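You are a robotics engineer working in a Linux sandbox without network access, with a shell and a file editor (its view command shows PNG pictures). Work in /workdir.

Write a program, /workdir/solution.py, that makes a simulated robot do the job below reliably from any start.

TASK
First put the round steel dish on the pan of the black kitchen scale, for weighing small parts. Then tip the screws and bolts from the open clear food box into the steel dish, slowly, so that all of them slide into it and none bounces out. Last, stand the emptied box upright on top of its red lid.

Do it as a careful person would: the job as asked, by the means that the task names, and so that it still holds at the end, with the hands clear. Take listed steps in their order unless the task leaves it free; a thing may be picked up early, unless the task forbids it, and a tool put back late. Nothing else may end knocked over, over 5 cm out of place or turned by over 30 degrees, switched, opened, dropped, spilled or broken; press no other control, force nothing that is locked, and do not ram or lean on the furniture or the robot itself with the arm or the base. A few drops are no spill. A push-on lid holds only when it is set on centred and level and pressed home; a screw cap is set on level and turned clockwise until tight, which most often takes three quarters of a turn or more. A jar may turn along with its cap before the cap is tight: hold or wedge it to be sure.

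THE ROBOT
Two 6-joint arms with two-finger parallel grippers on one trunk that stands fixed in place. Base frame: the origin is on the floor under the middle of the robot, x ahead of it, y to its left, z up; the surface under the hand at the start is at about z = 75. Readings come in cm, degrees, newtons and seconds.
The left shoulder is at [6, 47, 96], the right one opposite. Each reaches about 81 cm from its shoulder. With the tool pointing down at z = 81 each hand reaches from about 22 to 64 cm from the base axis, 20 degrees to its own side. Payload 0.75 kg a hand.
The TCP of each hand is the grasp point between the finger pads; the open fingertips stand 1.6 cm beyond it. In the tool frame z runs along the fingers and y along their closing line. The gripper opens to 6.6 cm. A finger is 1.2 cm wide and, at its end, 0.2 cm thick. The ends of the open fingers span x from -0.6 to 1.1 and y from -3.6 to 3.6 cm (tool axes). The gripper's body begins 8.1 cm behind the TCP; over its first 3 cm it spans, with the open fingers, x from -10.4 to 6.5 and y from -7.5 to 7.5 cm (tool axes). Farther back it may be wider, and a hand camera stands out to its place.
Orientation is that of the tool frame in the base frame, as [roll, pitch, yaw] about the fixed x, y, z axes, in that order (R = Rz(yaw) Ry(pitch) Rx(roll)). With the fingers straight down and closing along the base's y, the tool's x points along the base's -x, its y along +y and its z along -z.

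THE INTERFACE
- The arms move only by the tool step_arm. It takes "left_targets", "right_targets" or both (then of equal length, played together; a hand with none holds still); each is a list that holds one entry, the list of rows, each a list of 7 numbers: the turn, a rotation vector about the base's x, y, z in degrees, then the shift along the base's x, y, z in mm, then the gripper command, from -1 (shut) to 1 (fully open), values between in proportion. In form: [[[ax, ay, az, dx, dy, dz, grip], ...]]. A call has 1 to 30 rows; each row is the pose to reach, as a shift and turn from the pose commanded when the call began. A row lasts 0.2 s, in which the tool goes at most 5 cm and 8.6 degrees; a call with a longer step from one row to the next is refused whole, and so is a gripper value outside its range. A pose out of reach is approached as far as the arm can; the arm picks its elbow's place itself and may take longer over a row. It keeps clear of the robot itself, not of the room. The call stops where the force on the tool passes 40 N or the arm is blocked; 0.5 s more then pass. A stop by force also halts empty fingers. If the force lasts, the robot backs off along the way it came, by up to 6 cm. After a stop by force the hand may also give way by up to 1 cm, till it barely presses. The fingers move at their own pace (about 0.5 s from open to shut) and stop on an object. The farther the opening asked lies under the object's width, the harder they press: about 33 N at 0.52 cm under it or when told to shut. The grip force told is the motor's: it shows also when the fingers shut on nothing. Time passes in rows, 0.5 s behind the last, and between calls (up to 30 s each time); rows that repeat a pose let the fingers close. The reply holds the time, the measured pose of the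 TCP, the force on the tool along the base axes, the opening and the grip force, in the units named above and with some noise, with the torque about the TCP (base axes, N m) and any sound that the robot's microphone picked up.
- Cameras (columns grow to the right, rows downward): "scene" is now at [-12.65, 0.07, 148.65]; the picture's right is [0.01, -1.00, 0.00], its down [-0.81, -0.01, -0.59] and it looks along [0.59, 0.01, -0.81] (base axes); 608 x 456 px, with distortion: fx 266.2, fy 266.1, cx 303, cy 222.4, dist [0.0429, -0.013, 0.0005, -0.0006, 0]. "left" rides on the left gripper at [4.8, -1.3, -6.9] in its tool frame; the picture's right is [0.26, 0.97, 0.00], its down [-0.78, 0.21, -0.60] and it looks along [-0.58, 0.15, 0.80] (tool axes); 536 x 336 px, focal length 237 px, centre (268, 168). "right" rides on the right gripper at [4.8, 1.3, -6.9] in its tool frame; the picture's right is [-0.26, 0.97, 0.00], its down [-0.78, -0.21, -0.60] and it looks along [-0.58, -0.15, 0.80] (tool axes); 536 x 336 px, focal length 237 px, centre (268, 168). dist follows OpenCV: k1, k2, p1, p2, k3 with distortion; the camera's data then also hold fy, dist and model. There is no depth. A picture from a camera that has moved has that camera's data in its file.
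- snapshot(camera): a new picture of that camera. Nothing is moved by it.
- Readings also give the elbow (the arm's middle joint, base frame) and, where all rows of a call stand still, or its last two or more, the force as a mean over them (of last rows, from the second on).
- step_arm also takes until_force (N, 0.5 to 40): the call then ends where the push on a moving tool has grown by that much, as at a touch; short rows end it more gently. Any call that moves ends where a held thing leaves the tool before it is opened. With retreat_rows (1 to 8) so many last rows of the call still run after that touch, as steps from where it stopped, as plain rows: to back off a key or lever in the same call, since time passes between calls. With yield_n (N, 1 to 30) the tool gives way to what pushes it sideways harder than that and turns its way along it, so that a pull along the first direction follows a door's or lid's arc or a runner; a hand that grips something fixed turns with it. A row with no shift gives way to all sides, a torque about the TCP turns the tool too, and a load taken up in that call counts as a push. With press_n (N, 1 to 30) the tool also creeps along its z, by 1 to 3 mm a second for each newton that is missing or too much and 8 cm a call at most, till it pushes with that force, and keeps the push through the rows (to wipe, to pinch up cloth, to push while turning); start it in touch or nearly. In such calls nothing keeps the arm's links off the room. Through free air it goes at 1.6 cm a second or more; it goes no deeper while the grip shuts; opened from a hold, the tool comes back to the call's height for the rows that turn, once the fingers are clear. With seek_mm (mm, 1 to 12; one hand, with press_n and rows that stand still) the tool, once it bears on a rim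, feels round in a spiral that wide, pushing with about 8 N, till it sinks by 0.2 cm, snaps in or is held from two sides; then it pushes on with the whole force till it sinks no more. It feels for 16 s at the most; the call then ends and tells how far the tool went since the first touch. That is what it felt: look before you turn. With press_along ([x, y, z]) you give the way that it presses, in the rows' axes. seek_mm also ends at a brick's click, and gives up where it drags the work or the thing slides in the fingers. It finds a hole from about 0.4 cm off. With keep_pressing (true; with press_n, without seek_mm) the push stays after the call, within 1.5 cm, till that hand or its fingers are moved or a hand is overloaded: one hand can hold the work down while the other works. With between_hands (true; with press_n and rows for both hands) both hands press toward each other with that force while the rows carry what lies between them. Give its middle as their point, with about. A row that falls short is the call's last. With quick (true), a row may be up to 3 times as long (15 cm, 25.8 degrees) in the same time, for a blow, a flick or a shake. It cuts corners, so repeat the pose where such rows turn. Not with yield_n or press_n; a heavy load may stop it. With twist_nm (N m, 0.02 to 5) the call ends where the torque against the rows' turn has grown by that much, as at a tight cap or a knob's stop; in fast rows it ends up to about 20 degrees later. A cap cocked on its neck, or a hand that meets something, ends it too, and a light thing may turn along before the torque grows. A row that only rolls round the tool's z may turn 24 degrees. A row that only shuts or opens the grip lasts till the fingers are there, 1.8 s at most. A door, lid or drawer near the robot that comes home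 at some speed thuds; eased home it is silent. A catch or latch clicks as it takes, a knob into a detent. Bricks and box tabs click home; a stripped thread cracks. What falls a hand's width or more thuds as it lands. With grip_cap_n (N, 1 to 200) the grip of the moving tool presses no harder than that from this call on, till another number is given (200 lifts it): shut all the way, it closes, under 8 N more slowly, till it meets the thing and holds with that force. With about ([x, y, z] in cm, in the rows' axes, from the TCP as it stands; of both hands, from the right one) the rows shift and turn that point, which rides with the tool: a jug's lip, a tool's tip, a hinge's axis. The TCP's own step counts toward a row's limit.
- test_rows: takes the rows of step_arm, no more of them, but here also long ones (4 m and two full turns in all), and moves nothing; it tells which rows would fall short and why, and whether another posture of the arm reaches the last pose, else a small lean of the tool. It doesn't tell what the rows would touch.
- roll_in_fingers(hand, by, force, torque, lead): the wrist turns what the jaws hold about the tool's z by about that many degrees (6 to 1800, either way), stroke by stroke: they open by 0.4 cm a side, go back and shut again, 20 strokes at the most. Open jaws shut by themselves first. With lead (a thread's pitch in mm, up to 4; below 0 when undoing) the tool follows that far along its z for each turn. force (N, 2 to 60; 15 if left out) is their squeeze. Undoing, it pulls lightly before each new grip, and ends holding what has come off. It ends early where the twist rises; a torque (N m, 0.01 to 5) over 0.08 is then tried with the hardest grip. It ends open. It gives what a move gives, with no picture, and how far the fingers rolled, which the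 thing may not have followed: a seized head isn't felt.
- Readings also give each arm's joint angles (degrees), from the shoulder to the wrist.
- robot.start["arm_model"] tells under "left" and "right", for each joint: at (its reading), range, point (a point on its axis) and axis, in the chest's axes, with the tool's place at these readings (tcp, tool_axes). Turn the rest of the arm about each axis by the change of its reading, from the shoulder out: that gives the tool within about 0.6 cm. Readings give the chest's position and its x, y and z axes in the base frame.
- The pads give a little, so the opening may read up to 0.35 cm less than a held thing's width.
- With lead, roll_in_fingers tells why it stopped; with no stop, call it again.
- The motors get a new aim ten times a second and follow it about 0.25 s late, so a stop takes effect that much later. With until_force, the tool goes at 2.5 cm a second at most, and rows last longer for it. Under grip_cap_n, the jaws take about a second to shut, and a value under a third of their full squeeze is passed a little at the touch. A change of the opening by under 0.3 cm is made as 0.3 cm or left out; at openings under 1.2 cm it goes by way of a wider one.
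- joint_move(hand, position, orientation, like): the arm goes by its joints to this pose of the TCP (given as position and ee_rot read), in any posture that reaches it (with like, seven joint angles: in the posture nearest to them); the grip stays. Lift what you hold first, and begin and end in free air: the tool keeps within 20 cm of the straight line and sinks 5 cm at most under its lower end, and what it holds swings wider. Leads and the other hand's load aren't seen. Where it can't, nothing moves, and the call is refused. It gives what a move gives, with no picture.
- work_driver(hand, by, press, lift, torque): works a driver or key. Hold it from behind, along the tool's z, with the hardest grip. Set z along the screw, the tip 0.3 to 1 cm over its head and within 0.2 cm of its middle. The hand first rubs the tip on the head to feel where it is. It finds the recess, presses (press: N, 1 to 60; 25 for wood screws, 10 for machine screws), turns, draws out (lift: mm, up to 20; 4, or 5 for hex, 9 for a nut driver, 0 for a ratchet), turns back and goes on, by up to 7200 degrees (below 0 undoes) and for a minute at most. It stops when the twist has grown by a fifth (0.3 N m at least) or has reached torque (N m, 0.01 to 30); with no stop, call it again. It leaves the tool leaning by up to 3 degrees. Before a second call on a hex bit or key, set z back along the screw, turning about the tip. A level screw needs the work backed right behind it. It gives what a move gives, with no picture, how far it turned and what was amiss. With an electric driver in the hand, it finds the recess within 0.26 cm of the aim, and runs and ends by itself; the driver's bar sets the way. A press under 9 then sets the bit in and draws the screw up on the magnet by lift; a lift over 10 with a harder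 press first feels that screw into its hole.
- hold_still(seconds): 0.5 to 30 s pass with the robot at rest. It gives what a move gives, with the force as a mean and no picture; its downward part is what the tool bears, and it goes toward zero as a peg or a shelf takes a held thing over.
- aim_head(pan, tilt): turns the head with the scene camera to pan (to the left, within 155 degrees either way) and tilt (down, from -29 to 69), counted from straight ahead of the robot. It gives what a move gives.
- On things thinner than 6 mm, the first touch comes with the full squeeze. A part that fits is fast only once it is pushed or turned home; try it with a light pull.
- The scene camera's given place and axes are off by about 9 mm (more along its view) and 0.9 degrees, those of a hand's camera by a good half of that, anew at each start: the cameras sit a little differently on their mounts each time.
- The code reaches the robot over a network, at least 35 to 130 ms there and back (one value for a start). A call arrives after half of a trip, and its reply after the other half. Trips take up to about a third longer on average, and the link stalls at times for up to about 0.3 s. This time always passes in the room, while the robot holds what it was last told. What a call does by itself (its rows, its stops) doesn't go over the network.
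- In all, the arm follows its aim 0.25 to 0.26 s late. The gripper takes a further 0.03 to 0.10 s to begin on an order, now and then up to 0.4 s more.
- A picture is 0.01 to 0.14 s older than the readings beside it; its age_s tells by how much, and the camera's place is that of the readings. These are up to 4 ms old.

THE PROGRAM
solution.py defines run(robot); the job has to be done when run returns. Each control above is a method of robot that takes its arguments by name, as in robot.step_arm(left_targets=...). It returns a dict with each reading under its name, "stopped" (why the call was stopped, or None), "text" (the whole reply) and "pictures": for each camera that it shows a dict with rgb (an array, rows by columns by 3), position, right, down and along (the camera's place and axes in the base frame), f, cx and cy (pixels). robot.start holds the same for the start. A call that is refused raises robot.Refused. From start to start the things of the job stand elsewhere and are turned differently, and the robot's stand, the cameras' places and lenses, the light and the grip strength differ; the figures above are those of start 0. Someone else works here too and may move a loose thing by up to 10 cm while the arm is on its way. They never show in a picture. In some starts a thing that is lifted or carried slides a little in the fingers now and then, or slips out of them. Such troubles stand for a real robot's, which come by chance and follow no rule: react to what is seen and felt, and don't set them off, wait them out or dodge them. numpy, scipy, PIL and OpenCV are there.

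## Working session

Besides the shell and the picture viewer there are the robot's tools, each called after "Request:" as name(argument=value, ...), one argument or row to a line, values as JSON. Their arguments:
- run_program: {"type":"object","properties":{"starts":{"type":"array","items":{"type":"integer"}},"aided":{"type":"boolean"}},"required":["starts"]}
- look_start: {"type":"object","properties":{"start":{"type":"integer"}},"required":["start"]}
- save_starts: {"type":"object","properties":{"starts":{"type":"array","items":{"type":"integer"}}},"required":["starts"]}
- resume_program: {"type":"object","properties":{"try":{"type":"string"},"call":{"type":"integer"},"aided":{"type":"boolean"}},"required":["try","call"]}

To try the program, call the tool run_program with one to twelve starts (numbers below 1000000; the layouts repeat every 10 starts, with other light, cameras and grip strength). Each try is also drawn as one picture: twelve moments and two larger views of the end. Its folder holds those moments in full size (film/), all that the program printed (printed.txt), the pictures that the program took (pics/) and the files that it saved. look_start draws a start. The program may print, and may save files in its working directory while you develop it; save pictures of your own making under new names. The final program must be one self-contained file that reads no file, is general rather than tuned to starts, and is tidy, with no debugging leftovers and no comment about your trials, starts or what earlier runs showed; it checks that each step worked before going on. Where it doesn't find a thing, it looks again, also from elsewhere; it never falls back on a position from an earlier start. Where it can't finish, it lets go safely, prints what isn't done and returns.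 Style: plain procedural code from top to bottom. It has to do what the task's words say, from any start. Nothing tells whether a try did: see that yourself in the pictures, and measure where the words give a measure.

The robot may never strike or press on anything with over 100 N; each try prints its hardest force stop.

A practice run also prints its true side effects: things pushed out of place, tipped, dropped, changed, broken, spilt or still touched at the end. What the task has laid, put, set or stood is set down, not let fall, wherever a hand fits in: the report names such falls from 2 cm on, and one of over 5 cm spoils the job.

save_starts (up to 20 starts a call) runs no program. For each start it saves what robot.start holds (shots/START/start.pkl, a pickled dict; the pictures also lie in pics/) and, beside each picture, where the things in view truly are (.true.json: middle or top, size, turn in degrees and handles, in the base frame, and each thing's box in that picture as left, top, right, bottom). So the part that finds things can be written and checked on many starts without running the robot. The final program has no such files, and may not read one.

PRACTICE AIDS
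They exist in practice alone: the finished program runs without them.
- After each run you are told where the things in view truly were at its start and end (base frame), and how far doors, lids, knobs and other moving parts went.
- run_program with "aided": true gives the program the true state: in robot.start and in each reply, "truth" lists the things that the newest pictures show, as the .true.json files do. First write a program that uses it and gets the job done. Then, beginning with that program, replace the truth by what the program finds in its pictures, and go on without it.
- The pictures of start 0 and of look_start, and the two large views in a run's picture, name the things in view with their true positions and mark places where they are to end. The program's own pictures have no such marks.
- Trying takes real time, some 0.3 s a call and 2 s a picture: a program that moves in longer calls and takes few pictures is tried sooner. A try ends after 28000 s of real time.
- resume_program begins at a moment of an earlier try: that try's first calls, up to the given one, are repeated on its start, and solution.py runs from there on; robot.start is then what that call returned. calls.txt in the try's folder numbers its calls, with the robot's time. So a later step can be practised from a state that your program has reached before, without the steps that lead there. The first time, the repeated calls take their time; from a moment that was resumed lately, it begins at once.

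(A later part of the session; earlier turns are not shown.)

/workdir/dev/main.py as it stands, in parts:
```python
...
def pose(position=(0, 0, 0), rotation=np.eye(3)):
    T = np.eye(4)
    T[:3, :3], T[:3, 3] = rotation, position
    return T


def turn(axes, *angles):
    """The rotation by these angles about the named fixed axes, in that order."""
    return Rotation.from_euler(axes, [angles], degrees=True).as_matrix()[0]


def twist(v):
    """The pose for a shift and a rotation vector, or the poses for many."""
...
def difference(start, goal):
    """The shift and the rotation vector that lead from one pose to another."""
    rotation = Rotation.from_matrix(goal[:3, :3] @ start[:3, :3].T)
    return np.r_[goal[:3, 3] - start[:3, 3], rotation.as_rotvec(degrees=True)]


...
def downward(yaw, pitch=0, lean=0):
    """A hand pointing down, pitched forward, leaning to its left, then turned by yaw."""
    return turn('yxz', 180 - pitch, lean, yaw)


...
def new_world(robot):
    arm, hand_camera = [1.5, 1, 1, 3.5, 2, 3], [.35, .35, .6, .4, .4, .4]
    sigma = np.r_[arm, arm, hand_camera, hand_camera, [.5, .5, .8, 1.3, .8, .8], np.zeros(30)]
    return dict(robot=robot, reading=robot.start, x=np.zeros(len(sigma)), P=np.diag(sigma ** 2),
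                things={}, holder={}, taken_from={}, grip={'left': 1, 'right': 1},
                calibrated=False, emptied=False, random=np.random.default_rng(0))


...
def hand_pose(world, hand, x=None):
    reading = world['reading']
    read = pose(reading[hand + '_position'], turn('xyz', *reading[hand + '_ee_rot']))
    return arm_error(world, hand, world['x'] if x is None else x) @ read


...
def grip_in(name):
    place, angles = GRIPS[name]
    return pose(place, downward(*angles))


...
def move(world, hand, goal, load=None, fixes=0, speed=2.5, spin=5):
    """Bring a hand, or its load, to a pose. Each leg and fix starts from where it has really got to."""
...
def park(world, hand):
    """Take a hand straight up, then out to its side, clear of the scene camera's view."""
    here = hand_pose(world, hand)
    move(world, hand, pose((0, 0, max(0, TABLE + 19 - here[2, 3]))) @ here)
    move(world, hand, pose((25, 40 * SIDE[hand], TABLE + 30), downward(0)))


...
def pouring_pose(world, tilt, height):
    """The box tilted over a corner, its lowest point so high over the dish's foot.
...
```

Request:
run_program(
  starts=[11],
  aided=true,
)

```text
start 11: the program ran to its end; ended at 270 s after 186 calls; force stops 0; side effects: none; picture: runs/008_start11/film.png
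truly, at the start (base frame, cm): steel parts dish middle [33.8, -27.7, 77.1], turned 20.0 degrees; kitchen scale pan top [41.8, -1.0, 76.8], turned -90.0 degrees; food box middle [38.0, 18.0, 78.0], turned 0.0 degrees; steel bolt middle [38.3, 19.2, 75.6], turned -90.0 degrees; brass bolt middle [35.2, 19.2, 75.6], turned -90.0 degrees; nylon wing screw middle [41.0, 18.0, 75.7], turned -90.0 degrees; nylon wing screw middle [32.6, 17.1, 75.7], turned -90.0 degrees; lid middle [57.0, 19.9, 76.3], turned -90.0 degrees; kitchen scale tare button middle [31.4, -6.5, 76.9], slid to -0.0 (shut 0.0, open 0.2); kitchen scale middle [40.0, -1.0, 75.9], turned -90.0 degrees; pliers middle [55.8, -21.7, 75.8], turned -118.0 degrees
truly, at the end (base frame, cm): steel parts dish middle [41.9, -0.8, 78.9], turned 25.0 degrees; kitchen scale pan top [41.8, -1.0, 76.8], turned -90.0 degrees; food box middle [57.4, 19.9, 80.1], turned -92.0 degrees; steel bolt middle [41.3, 2.3, 78.5], turned -130.0 degrees; brass bolt middle [43.3, 3.5, 79.2], turned 43.0 degrees; nylon wing screw middle [42.2, 4.9, 78.5], turned 91.0 degrees; nylon wing screw middle [39.7, 3.8, 78.5], turned 116.0 degrees; lid middle [57.0, 19.9, 76.3], turned -90.0 degrees; foam repair panel middle [55.0, -43.5, 75.8], turned -76.0 degrees; kitchen scale tare button middle [31.4, -6.5, 76.9], slid to -0.0 (shut 0.0, open 0.2)
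truly, parts that move: kitchen scale tare button slides from 0 (shut) to 2 (open) mm: -0 at the start, -0 to -0 on the way, -0 at the end; servo tester knob turns from -120 (shut) to 120 (open) degrees: -120 at the start, -120 to -120 on the way, -120 at the end; servo tester power button slides from 0 (shut) to 2 (open) mm: -0 at the start, -0 to -0 on the way, -0 at the end; servo arm turns from -60 (shut) to 60 (open) degrees: -60 at the start, -60 to -60 on the way, -60 at the end; compartment box lid turns from 0 (shut) to 181 (open) degrees: 181 at the start, 181 to 181 on the way, 181 at the end
Done.
```

```bash
cd /workdir; cut -c1-260 runs/008_start11/log.txt | grep -v "^        screws" | sed 's/  */ /g' | head -230
```

```text
 c1 l survey [-2.7 9.3 0.1 -0.2 -0.2 0. ] n4 -> [ 30.6 21.1 104.6] F[ 11 -11 6] o6.61
 c2 l survey [-2.8 9.4 0.2 -0.4 -0.4 0. ] n4 -> [ 27.9 30.6 105.3] F[10 -8 6] o6.61
 c3 l survey [-2.9 9.4 -0.3 0.2 -0.1 -0.1] n4 -> [ 25. 40. 105.3] F[ 9 -4 5] o6.61
 c4 r survey [-2.3 -8.3 0. 0.1 -0.1 -0.1] n4 -> [ 29.8 -23.2 104.7] F[11 11 6] o6.61
 c5 r survey [-2.4 -8.4 0.1 0.5 -0.5 -0.1] n4 -> [ 27.6 -31.6 105.2] F[9 8 3] o6.61
 c6 r survey [-2.6 -8.4 -0.2 -0.2 0. 0.1] n4 -> [ 25. -40.2 105.2] F[10 6 4] o6.61
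#0 call 8 t11.1 LOOK scene survey
 locate True s55 s54 s25 | scale [41.9 -0.5 75.9] h0 t0
 locate True l68 l67 l67 | lid [58.5 20. 76.5] h-89 t4 ERR [1.5 0.1 0.2] true t3 low 75.0
 locate True d48 d27 d19 | dish [ 34.8 -27.4 77.1] h0 t0 ERR [1. 0.3 0. ] true t0 low 75.0
 locate True b32 b20 b31 | box [38.9 18.5 78.1] h1 t0 ERR [0.9 0.5 0.1] true t0 low 75.0
 c9 l calibrate [ 2. -9.9 -3. 2.5 -6.2 -0.5] n5 -> [ 26.3 30.8 102.1] F[-8 8 -5] o6.61
 c10 l calibrate [ 2.1 -10. -3. 2.5 -6.2 -0.5] n5 -> [28.7 20.9 99. ] F[-6 11 -3] o6.61
 c11 l calibrate [ 2.1 -10. -2.9 2.3 -6.2 -0.6] n5 -> [30.8 10.8 96. ] F[-6 14 -5] o6.61
 c12 l calibrate [ 2. -10. -2.9 2.4 -6.1 -0. ] n5 -> [32.8 0.8 92.9] F[-8 22 -4] o6.61
#1 call 14 t22.7 LOOK left calibrate/look_at
 observe ['scale', 'lid', 'box'] s39 l42 d0 b19 | scale [41. -1.2 75.9] h0 t0 ERR [ 1. -0.2 -0. ] true t0 low 75.0 | lid [57.9 19.8 76.5] h-90 t4 ERR [ 0.9 -0.1 0.2] true t3 low 75.0 | dish [ 34.1 -28.2 77.1] h0 t0 ERR [ 0.3 -0.5 0. ] true t0 low 75.0
 c15 l calibrate [ 2.5 4.8 1.2 1.6 1.1 -27.3] n6 -> [35.6 5.9 91.9] F[ 10 -19 0] o6.61
 c16 l calibrate [ 2.6 4.9 1.8 2.2 0.5 -27.6] n6 -> [38.3 10.6 94.2] F[ 9 -16 0] o6.61
 c17 l calibrate [ 2.5 5.2 1.2 5.8 -1. -27.8] n6 -> [40.8 15.4 96. ] F[ 12 -12 0] o6.61
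#2 call 19 t30.4 LOOK left calibrate/look_at
 observe ['scale', 'lid', 'dish'] s48 l50 d34 b11 | scale [40.5 -1.5 75.9] h0 t0 ERR [ 0.5 -0.5 0. ] true t0 low 75.0 | lid [57.2 19.4 76.6] h-89 t4 ERR [ 0.2 -0.5 0.3] true t3 low 75.0 | dish [ 34. -28.5 77.1] h0 t0 ERR [ 0.2 -0.8 -0. ] true t0 low 75
 c20 l calibrate [ 1.6 1.4 -0.7 -5.3 16.4 16.7] n5 -> [41.8 16.3 96.9] F[-12 8 -4] o6.61
 c21 l calibrate [ 1.6 1.4 -1.1 -5.1 16.8 17.1] n5 -> [43.7 17.6 96.1] F[-16 8 -4] o6.61
 c22 l calibrate [ 1.5 1.4 -1.3 -4.9 16.8 17.3] n5 -> [45.6 19. 95.1] F[-18 6 -3] o6.61
 c23 l calibrate [ 1.1 1.3 -1.6 -4.4 16.3 17.9] n5 -> [47.5 20.4 94.1] F[ 4 -2 4] o6.61
#3 call 25 t39.4 LOOK left calibrate/look_at
 observe ['scale', 'lid', 'box'] s42 l59 d0 b27 | scale [40. -1. 75.9] h0 t0 ERR [ 0. -0. -0.] true t0 low 75.0 | lid [56.9 19.9 76.5] h-90 t4 ERR [-0.1 -0. 0.2] true t3 low 75.0 | dish [ 33.6 -28.1 77.1] h0 t0 ERR [-0.2 -0.4 -0. ] true t0 low 75.0 | 
 c26 l calibrate [-1.1 -5.3 1.3 12.1 4.8 17.9] n5 -> [45.5 15.7 93.7] F[-2 1 -7] o6.61
 c27 l calibrate [-0.7 -5.4 2.6 12.9 1.4 17.7] n5 -> [44.4 10.2 97.4] F[-17 13 -6] o6.61
 c28 l calibrate [-0.3 -5.3 1.4 12.1 -0.5 19.7] n5 -> [43.9 5.1 98.2] F[-19 21 -8] o6.61
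#4 call 30 t46.6 LOOK left calibrate/look_at
 observe ['scale', 'lid', 'box'] s58 l64 d0 b31 | scale [40. -1.3 75.9] h0 t0 ERR [-0. -0.3 -0. ] true t0 low 75.0 | lid [57. 19.7 76.4] h-90 t3 ERR [-0. -0.2 0.1] true t3 low 75.0 | dish [ 33.5 -28.3 77.1] h0 t0 ERR [-0.3 -0.6 -0. ] true t0 low 75.0
 c31 l calibrate [ -4.7 8.8 1.7 2.7 -1.5 -14.3] n5 -> [39. 13. 98.9] F[ 14 -14 4] o6.61
 c32 l calibrate [ -4.7 9. 2. 2.8 -1.7 -14.7] n5 -> [ 34.3 21.6 101.6] F[ 11 -11 3] o6.61
 c33 l calibrate [ -4.6 9.2 1.7 4.3 -1.3 -14.7] n5 -> [ 29.5 30.4 103.8] F[10 -8 4] o6.61
 c34 l calibrate [ -4.5 9.6 1.2 7. -0.1 -14. ] n5 -> [ 24.9 39.6 105.1] F[ 9 -5 6] o6.61
 c35 r calibrate [ 3.4 7.7 -2.8 1.9 -3. 23.2] n5 -> [ 27.7 -33. 102.4] F[-8 -7 -5] o6.61
 c36 r calibrate [ 3.5 7.9 -2.8 1.9 -3. 23.4] n5 -> [ 31.3 -25.3 99.6] F[-8 -8 -3] o6.61
 c37 r calibrate [ 3.5 8.1 -2.7 1.8 -3.2 23.6] n5 -> [ 34.8 -17.1 96.8] F[ -9 -10 -2] o6.61
#5 call 39 t60.4 LOOK right calibrate/look_at
 observe ['scale', 'lid', 'box'] s55 l58 d0 b41 | scale [40. -1.2 75.9] h0 t0 ERR [ 0. -0.2 0. ] true t0 low 75.0 | lid [57. 19.7 76.4] h-90 t3 ERR [-0. -0.2 0.1] true t3 low 75.0 | dish [ 33.5 -28.3 77.1] h0 t0 ERR [-0.3 -0.6 -0. ] true t0 low 75.0
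 c40 r calibrate [ 1.4 -2.1 -1. 7.3 15.9 -19.4] n6 -> [ 36.7 -19.1 95.6] F[-8 -4 -1] o6.61
 c41 r calibrate [ 1.3 -2.3 -1.1 7.4 16.4 -19.7] n6 -> [ 38.2 -21.3 94.7] F[-1 1 4] o6.61
 c42 r calibrate [ 1.1 -2.3 -1.3 7.3 17. -19.2] n6 -> [ 39.4 -23.6 93.4] F[2 2 4] o6.61
#6 call 44 t68.2 LOOK right calibrate/look_at
 observe ['scale', 'lid', 'dish', 'box'] s45 l22 d43 b31 | scale [40.3 -1.1 75.9] h0 t0 ERR [ 0.3 -0.1 -0. ] true t0 low 75.0 | lid [57.2 19.9 76.4] h-90 t3 ERR [0.2 0. 0.1] true t3 low 75.0 | dish [ 34. -28. 77.1] h0 t0 ERR [ 0.2 -0.3 0. ] true t0 lo
 c45 r calibrate [ -4.7 5.5 1.5 -14.9 -10.9 -6.3] n4 -> [ 34.4 -18. 94.1] F[12 7 -1] o6.61
 c46 r calibrate [ -4.6 5.5 2.4 -14.6 -13.4 -5.8] n5 -> [ 29.5 -12.6 96.6] F[-2 -5 -7] o6.61
#7 call 48 t73.5 LOOK right calibrate/look_at
 observe ['scale', 'dish', 'box'] s37 l0 d47 b29 | scale [40.4 -0.9 75.9] h0 t0 ERR [ 0.4 0.1 -0. ] true t0 low 75.0 | lid [57.2 20.1 76.4] h-90 t3 ERR [0.2 0.2 0.1] true t3 low 75.0 | dish [ 34.1 -27.8 77.1] h0 t0 ERR [ 0.3 -0.1 0. ] true t0 low 75.0 |
 c49 r calibrate [-1.5 -9.2 2.7 -4.9 3.6 0.1] n4 -> [ 28.3 -21. 99.7] F[ 8 11 2] o6.61
 c50 r calibrate [-1.7 -9.5 2.7 -5. 3.8 0.2] n5 -> [ 26.8 -30.6 102.7] F[8 8 3] o6.61
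 c51 r calibrate [-1.8 -9.4 2.3 -5.4 3.8 0.1] n4 -> [ 25. -40. 105.1] F[7 5 2] o6.61
 c52 r pick_up [ 2.3 1.8 -7.1 11.5 0.1 -0.1] n4 -> [ 27.2 -38.5 98.7] F[-1 2 7] o6.61
 c53 r pick_up [ 2.5 2.2 -7.7 11.8 1.1 0.5] n4 -> [ 29.6 -36.4 90.9] F[1 2 6] o6.61
#8 call 55 t83.1 LOOK right pick_up/close_in
 locate True d48 d49 | dish [ 34. -27.9 77.1] h-0 t0 ERR [ 0.2 -0.2 0. ] true t0 low 75.0
 c56 r pick_up [ 4.4 -0.7 -6.6 0.2 -0.2 0. ] n4 -> [ 33.5 -37. 84. ] F[-10 0 3] o6.61
 c57 r pick_up [ 0.5 -0. 0.2 0.2 -1. 0. ] n1 -> [ 33.9 -37. 84.1] F[-9 0 2] o6.61
#9 call 59 t87.2 LOOK right pick_up/close_in
 locate True d39 d40 | dish [ 34.1 -27.8 77.1] h-0 t0 ERR [ 0.3 -0.1 0. ] true t0 low 75.0
 c60 r pick_up [ 0. 2.3 -5.4 -0.1 0. -0.2] n6 -> [ 34.7 -35. 79. ] F[ 3 -1 7] o6.61
 c61 r pick_up [-0.7 0.3 -0.3 -0.1 1. 0.1] n1 -> [ 34.1 -34.5 78.7] F[ 1 -2 5] o6.61
 c62 r pick_up [0. 0. 0. 0. 0. 0.] n4 -> [ 33.9 -34.6 78.5] F[ 1 -1 3] o0.23
 c63 r pick_up [ 0. 0. 4.3 -0. 0.1 -0. ] n5 -> [ 33.2 -34.7 81.6] F[ -2 -1 -14] o0.23 dish [ 33.2 -27.9 80.2] h-0 t2 ERR [ 0.9 -0.2 -0.3] true t3 low 78.0
 c64 r pick_up [ 0.9 0.1 1.2 0.2 -2. 0.1] n2 -> [ 33.9 -34.6 82.8] F[ -2 1 -14] o0.23 dish [ 34. -27.8 81.4] h0 t0 ERR [ 1. -0.2 -0.3] true t3 low 79.1
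#10 call 66 t96.2 LOOK scene 
 observe ['dish'] d45 | dish [ 33.3 -27.8 81.7] h5 t3 ERR [ 0.2 -0.2 -0. ] true t3 low 79.2
 c67 r set_on_seat [ 2.9 9. 0.1 -0.8 0.7 -0. ] n5 -> [ 37.1 -25.7 83.8] F[-11 -6 0] o0.23 dish [ 36.5 -18.9 82.6] h5 t4 ERR [ 0.2 -0.2 0. ] true t3 low 80.0
 c68 r set_on_seat [ 2.8 9. -0.4 -1.1 1.5 0. ] n5 -> [ 40.1 -16.5 83.4] F[-12 -8 -2] o0.23 dish [39.5 -9.8 82. ] h5 t2 ERR [ 0.2 -0.2 -0.1] true t1 low 79.8
 c69 r set_on_seat [ 2.6 8.9 -0.2 -1.1 1.5 0. ] n5 -> [42.8 -7.7 82.9] F[-15 -13 -1] o0.23 dish [42.1 -1. 81.5] h5 t0 ERR [ 0.1 -0.2 0.1] true t1 low 79.1
 c70 r set_on_seat [ 0. 0.1 0.4 0.2 -0.4 -0.2] n1 -> [43. -7.4 83. ] F[7 6 0] o0.23 dish [42.3 -0.7 81.6] h5 t0 ERR [ 0.1 -0.2 -0. ] true t1 low 79.3
 c71 r set_on_seat [-0.2 -0.2 0.3 0. -0. 0. ] n1 -> [42.6 -7.7 82.6] F[12 9 -3] o0.23 dish [42. -1. 81.] h5 t1 ERR [ 0.2 -0.2 -0.1] true t2 low 78.7
 c72 r set_on_seat [ 0.2 0.2 0.8 0.6 -0.6 0.1] n1 -> [42.5 -7.8 82.6] F[ 9 6 -8] o0.23 dish [41.8 -1.1 81.1] h5 t1 ERR [ 0.1 -0.2 -0. ] true t2 low 78.7
#11 call 74 t105.6 LOOK scene set_on_seat
 observe ['dish'] d51 | dish [42.5 -0.8 80.3] h3 t1 ERR [ 0.7 0.1 -0.8] true t2 low 78.7
 locate True s49 s51 | scale [40.4 -0.9 75.9] h0 t0 ERR [ 0.4 0.1 -0. ] true t0 low 75.0
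 c75 r set_on_seat [ 0 0 -4 0 0 0] n20 -> [42.7 -7.6 82.6] F[-2 -1 -2] o0.23 dish [42.4 -0.6 80.4] h4 t2 ERR [ 0.5 0.2 -0.7] true t1 low 78.9 stopped in row 5 (right hand): the force on the tool changed by as much as was asked; the commanded pose now lie
 c76 r set_on_seat [0. 0. 0. 0. 0. 0.] n4 -> [42.7 -7.6 82.6] F[-3 -2 -1] o2.36
 c77 r set_on_seat [ 0.3 -2.7 7.5 0. 0. 0. ] n4 -> [ 42.8 -10.2 88.6] F[-1 0 -8] o2.36
 c78 r set_on_seat [0. 0. 0. 0. 0. 0.] n4 -> [ 42.9 -10.3 88.8] F[-1 0 -8] o6.61
 c79 l survey [ 0.3 -0.1 0.1 1.9 2.1 0.6] n1 -> [ 24.8 40.1 104.8] F[ -7 5 -10] o6.61
 c80 r survey [0. 0. 5.2 0. 0. 0. ] n3 -> [ 43. -10.1 93.7] F[-1 0 -9] o6.61
 c81 r survey [-4.5 -7.5 2.8 -4.8 -1. 0.1] n4 -> [ 39. -17.2 97.7] F[13 10 0] o6.61
 c82 r survey [-4.7 -7.6 2.4 -5. -0.8 0.1] n4 -> [ 34.4 -24.7 100.7] F[11 9 0] o6.61
 c83 r survey [-4.7 -7.7 2.1 -5.2 -0.7 -0. ] n4 -> [ 29.7 -32.4 103.3] F[10 7 3] o6.61
 c84 r survey [-4.7 -7.6 1.7 -5.5 -0.4 -0.2] n4 -> [ 25.2 -40.1 105.2] F[10 5 4] o6.61
#12 call 86 t123.0 LOOK scene survey
 locate True s59 s59 s58 s59 s26 | scale [40.4 -0.9 75.9] h0 t0
 locate True l66 l68 l68 l67 l68 | lid [57.2 20.1 76.4] h-90 t3 ERR [0.2 0.2 0.1] true t3 low 75.0
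 locate True d52 d52 d53 d24 d20 | dish [41.8 -1. 78.9] h4 t0 ERR [-0.1 -0.2 -0. ] true t0 low 76.8
 locate True b34 b35 b35 b19 b35 | box [38.1 18.1 78.1] h0 t0 ERR [0.1 0.1 0.1] true t0 low 75.0
 c87 l pick_up [ 0.5 -8.1 -5.2 3.4 -8.3 -0.4] n4 -> [25.1 32.7 99.8] F[ 1 -1 6] o6.61
 c88 l pick_up [ 0.7 -8.5 -5.3 2.6 -9.4 -1.9] n5 -> [25.9 25.6 93.8] F[-5 10 -3] o6.61
 c89 l pick_up [ 0.6 -9.8 -4.6 -0.6 -10.4 -4.3] n5 -> [27.2 16.7 89. ] F[-3 13 1] o6.61
 c90 l pick_up [-0.7 -1. 0.2 -2.1 0.7 -1.2] n1 -> [26.7 15.6 89. ] F[-3 8 -1] o6.61
#13 call 92 t134.3 LOOK left pick_up/close_in
 locate True b32 b32 | box [38. 18.1 78.1] h1 t0 ERR [0. 0.1 0.1] true t0 low 75.0
 c93 l pick_up [ 6.4 -2.5 -3.8 -0.1 0.2 -0.2] n4 -> [32.9 13.2 85.4] F[-6 13 3] o6.61
#14 call 95 t137.8 LOOK left pick_up/close_in
 locate True b32 b31 | box [38. 18.1 78.1] h0 t0 ERR [0. 0.1 0.1] true t0 low 75.0
 c96 l pick_up [ 2.5 0.9 -5.6 0.9 0.2 0.1] n7 -> [35.7 14. 80.2] F[-2 2 5] o6.61
 c97 l pick_up [-0.1 0.1 -0.4 0.7 0.7 -0.4] n1 -> [35.6 14.2 79.6] F[-4 9 4] o6.61
 c98 l pick_up [0. 0. 0. 0. 0. 0.] n4 -> [35.6 14.2 79.5] F[-4 8 3] o0.27
 c99 l pick_up [ 0. 0. 4.3 -0.1 0.1 -0. ] n5 -> [35.2 14.5 82.1] F[ -1 2 -10] o0.27 box [37.6 18.5 80.7] h0 t2 ERR [ 0. -0.1 0. ] true t3 low 77.3
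 c100 l pick_up [ 0.5 -0.4 1.7 -1.7 -1.6 0.7] n2 -> [35.5 14.2 83.7] F[-1 3 -9] o0.27 box [38. 18.2 82.3] h1 t0 ERR [-0. -0.1 -0. ] true t1 low 79.2
 c101 r pour [ 5.2 5.9 -3.6 4.3 -2.9 27.7] n6 -> [ 29.7 -34.8 101.6] F[-9 -5 -4] o6.61
 c102 r pour [ 5.4 6. -3.6 4.2 -2.8 27.8] n6 -> [ 34.9 -28.9 98. ] F[-10 -6 -3] o6.61
 c103 r pour [ 5.4 6. -3.6 4.3 -2.8 27.8] n6 -> [ 40.5 -23. 94.3] F[-12 -7 -1] o6.61
 c104 r pour [ 5.3 6.1 -3.5 4.3 -2.8 28.3] n6 -> [ 45.9 -16.9 90.7] F[-16 -10 -2] o6.61
#15 call 106 t154.5 LOOK right pour
 observe ['box'] b38 | box [38. 17.9 83.1] h1 t2 ERR [-0.1 -0.2 0.5] true t0 low 79.6
 c107 l pour [ 0. 0. 3. 1.6 -0.2 -0. ] n4 -> [35.7 14. 86.5] F[ 0 2 -11] o0.27 box [38.1 17.9 85.7] h1 t1 ERR [-0. -0.2 0.6] true t2 low 81.9
 c108 l pour [-4.4 -4.8 1.7 -4.1 2.2 14.2] n8 -> [32.7 8.5 90.1] F[-6 17 -2] o0.27 box [34.1 12.7 88.9] h14 t4 ERR [ 0.1 -0.2 0.5] true t3 low 84.9
 c109 l pour [-0.1 -3.7 -0.4 -8.9 5.7 1.2] n6 -> [33. 5.3 90.5] F[-9 17 -2] o0.27 box [34.1 9.3 88.6] h14 t15 ERR [ 0.1 -0.2 0.6] true t13 low 83.0
 c110 l pour [ 0.7 -5.8 1.3 -12.7 8.1 -0.6] n8 -> [34.6 0.3 92.9] F[-10 18 -2] o0.27 box [35.5 3.8 89.9] h11 t30 ERR [ 0.3 -0. 0.6] true t29 low 82.3
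 c111 l pour [ 0.5 -5.1 1. -12.1 8.3 -0.8] n8 -> [36.3 -3.8 94.7] F[-14 22 -5] o0.27 box [36.7 -1.2 90.9] h5 t46 ERR [ 0.3 -0. 0.6] true t44 low 82.0
 c112 l pour [ 0.4 -2.8 0.5 -11.8 8.3 -0.8] n8 -> [37.9 -5.4 95.5] F[-14 20 -3] o0.27 box [37.8 -3.6 91.2] h-3 t60 ERR [0.5 0.2 0.5] true t59 low 81.5
#16 call 114 t168.5 LOOK right pour
 observe ['dish'] d46 | dish [42. -0.8 78.9] h4 t0 ERR [ 0.1 -0. -0. ] true t0 low 76.8
 observe ['box'] b25 | box [37.7 -3.8 90.9] h-3 t60 ERR [ 0.4 -0. 0.2] true t59 low 81.5
 c115 l pour [-0.2 0.4 -3.7 0.8 0.6 -1.3] n8 -> [38.2 -5.2 92.4] F[ 3 -5 6] o0.27 box [38. -3.7 87.9] h-4 t61 ERR [0.4 0.1 0.3] true t59 low 78.5
 c116 l pour [-0.5 0.3 -0.7 1.2 0.8 -0.2] n2 -> [38. -5. 91.7] F[-3 4 0] o0.27 box [37.8 -3.4 87.2] h-3 t60 ERR [0.5 0.1 0.3] true t58 low 77.7
#17 call 118 t173.9 LOOK right pour
 observe ['box'] b27 | box [37.9 -3.3 86.9] h-5 t61 ERR [0.6 0.1 0.1] true t58 low 77.6
 c119 l pour [ 0. 0.2 0.6 -4. 0.7 1.3] n5 -> [38.1 -4.4 90.2] F[ 16 -20 -1] o0.27 box [37.8 -2.9 85.5] h-5 t64 ERR [0.6 0.1 0.1] true t61 low 76.1
 c120 l pour [ 0.2 0.3 2.1 -6. 1.7 -0.4] n7 -> [38.6 -3.5 91.9] F[ 16 -19 -4] o0.27 box [38.2 -2.6 87. ] h-10 t70 ERR [0.6 0. 0. ] true t67 low 77.6
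#18 call 122 t179.5 LOOK right pour
 observe ['box'] b25 | box [38.2 -2.4 87.2] h-11 t71 ERR [0.6 0.2 0.2] true t67 low 77.6
 c123 l pour [ 0.2 0.4 0.2 -4. 2. -0.2] n5 -> [39.1 -2.8 92.1] F[ 16 -17 -4] o0.27 box [38.6 -2.1 87.4] h-15 t75 ERR [0.5 0.2 0.2] true t72 low 77.9
 c124 l pour [ 0.1 0.6 0.3 -3.9 3. -0.6] n6 -> [39.9 -1.8 92.5] F[ 13 -15 -6] o0.27 box [39.1 -1.5 87.8] h-20 t80 ERR [0.5 0.2 0.2] true t77 low 78.4
#19 call 126 t184.9 LOOK right pour
 observe ['box'] b26 | box [39.4 -1.4 87.7] h-18 t79 ERR [0.8 0.3 0. ] true t77 low 78.4
 c127 l pour [-0.5 0.4 0.4 -4.2 4.3 -1.8] n7 -> [40.2 -1.1 94. ] F[ 1 -4 0] o0.27 box [39.5 -1.2 89.2] h-25 t86 ERR [ 0.8 0.2 -0. ] true t83 low 80.1
 c128 l pour [-0.2 0.8 -0.9 -2.7 4.2 -0.8] n6 -> [40.6 -0.1 93.9] F[ 2 -4 3] o0.27 box [39.7 -0.5 89.1] h-30 t90 ERR [ 0.8 0.3 -0. ] true t88 low 80.1
#20 call 130 t190.7 LOOK right pour
 observe ['box'] b25 | box [39.7 -0.7 88.9] h-30 t90 ERR [ 0.7 0. -0.1] true t88 low 80.1
 c131 l pour [-0. 0.8 -0.3 -3.2 3.9 0. ] n6 -> [41. 1.1 92.9] F[-6 3 2] o0.27 box [39.7 0.2 88.1] h-35 t95 ERR [ 0.7 0. -0.2] true t93 low 79.2
 c132 l pour [ 0.3 0.5 0.6 -4.3 2.5 -0. ] n6 -> [41.7 1.9 93.5] F[ 2 -4 5] o0.27 box [40.4 0.6 88.8] h-39 t100 ERR [ 0.7 0. -0.1] true t98 low 79.8
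#21 call 134 t196.2 LOOK right pour
 observe ['box'] b22 | box [40.1 0.9 89.1] h-38 t99 ERR [0.4 0.3 0.2] true t98 low 79.8
 c135 l pour [ 0.2 0.3 -0.2 -4.5 3.8 -1.2] n7 -> [42.1 2.8 92.3] F[-16 11 4] o0.27 box [40.2 1.4 88.2] h-44 t105 ERR [0.4 0.2 0.2] true t103 low 78.7
 c136 l pour [ 0.4 0.3 0.7 -4.5 2.4 -0.6] n6 -> [42.9 3.4 92.7] F[-8 4 4] o0.27 box [40.8 1.7 88.7] h-48 t110 ERR [0.4 0.2 0. ] true t108 low 79.3
#22 call 138 t202.1 LOOK right pour
 observe ['box'] b26 | box [40.9 2. 88.8] h-47 t110 ERR [0.4 0.5 0.1] true t108 low 79.4
 c139 l pour [-0. 0.3 0.1 -4.4 3.2 -1. ] n6 -> [43.2 3.9 92.2] F[-17 9 5] o0.27 box [40.9 2.2 88.5] h-53 t115 ERR [0.4 0.5 0.1] true t114 low 79.1
 c140 l pour [ 0.2 0.6 0.3 -4.1 3. -0.1] n6 -> [43.7 4.8 92. ] F[-16 9 5] o0.27 box [41.3 2.7 88.5] h-56 t120 ERR [0.4 0.4 0.1] true t119 low 79.3
#23 call 142 t207.7 LOOK right pour
 c143 l pour [-0.2 -0.1 4.6 0.3 0.9 -0.1] n5 -> [43.8 4.7 94.9] F[14 -8 -9] o0.27 box [41.2 2.8 91.6] h-58 t121 ERR [0.4 0.5 0.1] true t120 low 82.3
 c144 l pour [-0.1 -0.1 1.5 0. -1.9 0.4] n2 -> [43.6 4.7 96.8] F[18 -8 -9] o0.27 box [41.2 2.7 93.4] h-57 t120 ERR [ 0.4 0.5 -0. ] true t119 low 84.1
 c145 l pour [ -1.4 -2.4 -1.3 17.2 -10.1 -0. ] n5 -> [40.9 1.1 96.7] F[-2 2 -9] o0.27 box [38.8 0.5 92.6] h-43 t101 ERR [0.4 0.5 0.2] true t99 low 83.0
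 c146 l pour [ -0.1 -2. -1.6 15.9 -13.7 1. ] n6 -> [38.8 -2.4 95.9] F[-1 3 -9] o0.27 box [37.6 -1.6 91.4] h-21 t79 ERR [0.4 0.4 0.3] true t78 low 81.6
 c147 l pour [ 0.3 -1.7 -0.5 14.7 -12.7 1.5] n5 -> [37.3 -5.5 97.7] F[-16 22 -6] o0.27 box [37.1 -3.6 93.4] h-5 t60 ERR [0.4 0.3 0.4] true t58 low 83.8
 c148 l pour [ -0.9 6.8 -3.4 21.2 -13.1 1.8] n7 -> [34.5 -1. 91.6] F[ 14 -22 -2] o0.27 box [35. 2.5 88.5] h10 t34 ERR [0.2 0.2 0.5] true t33 low 80.4
 c149 l pour [ -0.1 10. -0.1 18.8 -15.4 -0.2] n7 -> [32.6 7.7 90.4] F[ 8 -18 -4] o0.27 box [33.7 12. 88.9] h14 t10 ERR [ 0. -0. 0.6] true t8 low 84.0
 c150 l is_empty [ 1.2 2.1 -0.7 -0.2 -2.8 -26.1] n6 -> [31.8 10.9 89.9] F[ 6 -16 -3] o0.27 box [34.7 14.2 88.4] h-10 t9 ERR [-0. 0.1 0.5] true t7 low 83.9
 c151 l is_empty [ 1.2 2.1 -0.8 0.6 -3.2 -26.6] n6 -> [32.1 14.6 89.5] F[ 8 -14 -4] o0.27 box [36.2 16.2 88.1] h-37 t8 ERR [-0.1 0.2 0.4] true t7 low 83.9
 c152 l is_empty [ 1. 2.2 -1.1 2.1 -3.8 -26.6] n6 -> [32.9 18.1 88.8] F[ 8 -12 -5] o0.27 box [37.4 17.6 87.8] h-64 t7 ERR [0. 0.3 0.5] true t6 low 83.3
 c153 l is_empty [ 0.8 2.8 -1.7 5.6 -4.2 -26.2] n6 -> [34.5 22. 88.4] F[ 0 -2 4] o0.27 box [38.5 19.6 87.9] h-90 t5 ERR [0.1 0.3 0.5] true t6 low 83.5
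 c154 l is_empty [-0.5 0.7 -4.9 3.7 2.6 -0. ] n2 -> [34.2 22.7 83.9] F[ 4 -2 5] o0.27 box [38.1 20.3 83.1] h-90 t1 ERR [0. 0.2 0.5] true t1 low 79.4
 c155 r is_empty [ -4.2 7.9 2.2 1.1 -0. -12.8] n4 -> [41.7 -9.1 90.9] F[ 1 -1 -7] o6.61
 c156 r is_empty [ -4.1 8.1 3.1 1.6 -1. -13. ] n4 -> [37.7 -0.9 95.4] F[-11 -14 -4] o6.61
 c157 r is_empty [ -4.3 8. 1.6 1.2 0.8 -13. ] n4 -> [33.3 7.3 97.3] F[-12 -23 -6] o6.61
#24 call 159 t234.0 LOOK right is_empty/look_at_held_box/look_at
 observe ['box'] b39 | box [38.1 20.3 82.4] h-90 t1 ERR [0.2 0.1 0.1] true t1 low 79.2
 screws seen False
 c160 l set_on_seat [ 9.6 -0. 0.4 0.3 -0.3 0.3] n5 -> [43.2 22.9 83.9] F[-13 6 1] o0.27 box [47.2 20.4 82.5] h-91 t1 ERR [0.2 0.3 0.1] true t1 low 79.3
 c161 l set_on_seat [10.2 -0.1 0.7 0.6 -0.9 0.9] n6 -> [53. 22.8 84.4] F[-17 6 0] o0.27 box [57.1 20.3 83.1] h-91 t1 ERR [0.3 0.4 0.1] true t2 low 79.8
 c162 r set_on_seat [ 7. -1.4 -1.7 5.7 -2. -5.8] n3 -> [40.1 6. 96.2] F[2 2 6] o6.61
 c163 r set_on_seat [ 7.2 -1.6 -2.1 5.6 -1.8 -5.9] n4 -> [47.1 4.2 93.5] F[-17 -19 -2] o6.61
#25 call 165 t242.1 LOOK right set_on_seat/look_at_held_box/look_at
 observe ['box'] b33 | box [57.1 19.9 83.3] h-91 t1 ERR [0.1 0. 0.2] true t2 low 79.8
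 locate True l41 l42 | lid [57.3 20.2 76.3] h-90 t3 ERR [0.3 0.3 0. ] true t3 low 75.0
 c166 l set_on_seat [ 0.2 0.1 -2.2 0.6 0.6 1.2] n4 -> [53.4 23. 82.5] F[-8 3 3] o0.27 box [57.4 20.5 81.3] h-90 t0 ERR [0.1 0.3 0.3] true t1 low 77.9
 c167 l set_on_seat [ 0 0 -4 0 0 0] n20 -> [53.6 22.9 82.1] F[0 0 0] o0.27 box [57.7 20.4 81. ] h-90 t0 ERR [0.1 0.2 0.3] true t2 low 77.5 stopped in row 6 (left hand): the force on the tool changed by as much as was asked; the commanded pose now lies on 
 c168 l set_on_seat [0. 0. 0. 0. 0. 0.] n4 -> [53.4 23. 82.1] F[-8 4 -1] o2.28
 c169 l set_on_seat [-1.2 3.4 7.1 0. 0. 0. ] n4 -> [52.1 25.7 88.5] F[17 -7 -4] o2.28
 c170 l set_on_seat [0. 0. 0. 0. 0. 0.] n4 -> [52. 25.8 88.5] F[16 -6 -5] o6.57
 c171 l survey [0. 0. 5.5 0. 0. 0. ] n3 -> [51.6 25.6 93.5] F[-3 0 -9] o6.57
 c172 l survey [-6.7 3.6 2.9 3.4 6.7 22.9] n5 -> [45.3 28.9 97.1] F[15 -5 0] o6.57
 c173 l survey [-6.8 3.7 2.6 3.7 6.1 23.2] n5 -> [38.2 32.1 99.9] F[15 -4 1] o6.57
 c174 l survey [-6.6 3.9 2.6 4. 4.8 23.7] n5 -> [ 31.3 35.5 102.6] F[14 -4 3] o6.57
 c175 l survey [-6.3 4.5 2.4 4.4 2.4 25.3] n6 -> [ 24.7 39.5 105.1] F[10 -6 5] o6.57
 c176 r survey [0. 0. 0.4 0. 0. 0. ] n1 -> [47.1 4.3 93.7] F[-11 -12 -5] o6.61
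 c177 r survey [ -4.4 -8.9 2.3 -3.6 5.9 -12.1] n5 -> [42.8 -4.2 95.5] F[13 16 0] o6.61
 c178 r survey [ -4.5 -9. 2.4 -3.5 5.9 -12.2] n5 -> [ 38.5 -13. 98.6] F[10 12 -1] o6.61
 c179 r survey [ -4.5 -9. 2.1 -3.5 6. -12.3] n5 -> [ 34.1 -21.9 101.3] F[ 9 10 2] o6.61
 c180 r survey [ -4.6 -9.1 1.8 -3.6 6.2 -12.3] n5 -> [ 29.7 -31.1 103.6] F[9 8 4] o6.61
 c181 r survey [ -4.7 -8.9 1.4 -3.5 6.6 -12.3] n5 -> [ 25. -40.1 105.3] F[9 4 4] o6.61
#26 call 183 t270.2 LOOK scene survey
 locate True s60 s59 s59 s59 s25 | scale [40.4 -0.8 75.9] h0 t0
 locate True l37 l38 l38 l38 l38 | lid [57.3 20.2 76.3] h-90 t3 ERR [0.3 0.3 0. ] true t3 low 75.0
 locate True d49 d49 d50 d28 d21 | dish [41.9 -0.9 78.9] h4 t0 ERR [-0. -0.1 -0. ] true t0 low 76.8
 locate True b50 b48 b49 b20 b47 | box [57.5 20.3 80.3] h-92 t9 ERR [0.1 0.4 0.2] true t6 low 76.2
real 534.7683296203613
```

View /workdir/runs/008_start11/film.png

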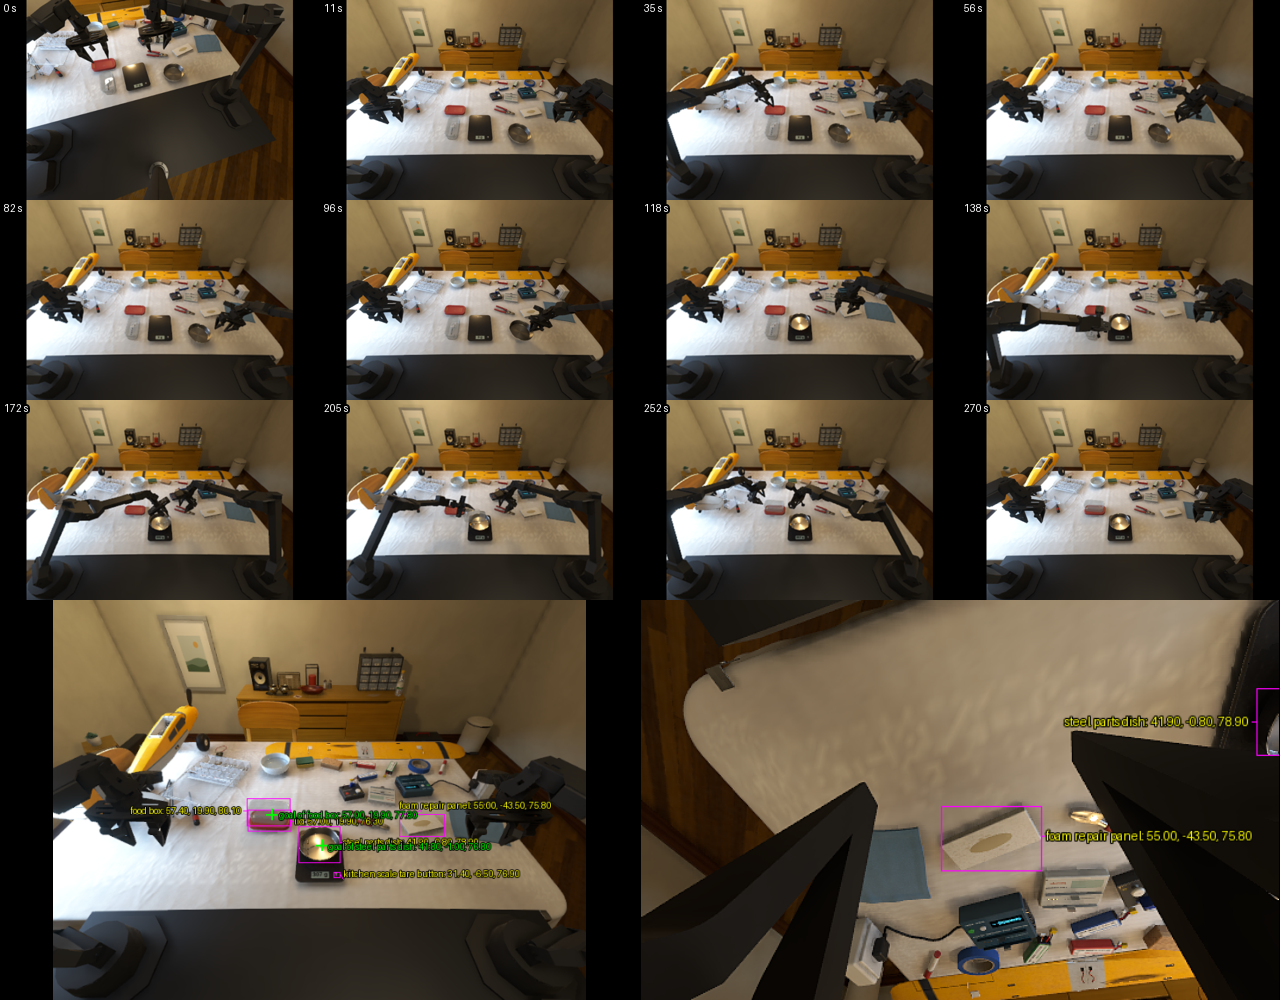

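```bash
cd /workdir; cat > solution.py <<'EOF'
import sys,pickle; sys.path.insert(0,'/workdir/dev')
import numpy as np
import main as M
def run(robot):
    w=M.new_world(robot); L=[]; rng=np.random.default_rng(3)
    pickle.dump({k:v for k,v in robot.start.items() if k!='pictures'},open('start.pkl','wb'))
    on=M.nudge
    def nudge(w,h,way,count,**o):
        a={k:v for k,v in w['reading'].items() if k!='pictures'}; r=on(w,h,way,count,**o)
        L.append((h,way.copy(),count,a,{k:v for k,v in w['reading'].items() if k!='pictures'})); return r
    M.nudge=nudge
    def wiggle(h):
        T=M.hand_pose(w,h)
        for k in range(12):
            g=M.pose(T[:3,3]+rng.uniform(-1,1,3)*(2 if k%3 else .7),M.twist([0,0,0,*rng.uniform(-4,4,3)])[:3,:3]@T[:3,:3])
            M.nudge(w,h,M.difference(M.hand_pose(w,h),g),4)
    M.park(w,'right')
    w['things']['dish']=M.pose((41,0,84))
    M.move(w,'left',M.pose((35,15,92),M.downward(0,25,10))); wiggle('left')
    for t in (30,60,100):
        M.move(w,'left',M.pouring_pose(w,t,5)@M.grip_in('box'))
        if t>30: wiggle('left')
    M.move(w,'left',M.pouring_pose(w,30,5)@M.grip_in('box'))
    M.move(w,'left',M.pose((55,22,88),M.turn('z',-90))@M.grip_in('box')); wiggle('left')
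    M.park(w,'left')
    for p in ((30,-33,90),(40,-5,90)):
        M.move(w,'right',M.pose(p,M.downward(0,0,23))); wiggle('right')
    pickle.dump(L,open('moves.pkl','wb'))
EOF
```

```text
(no output)
```

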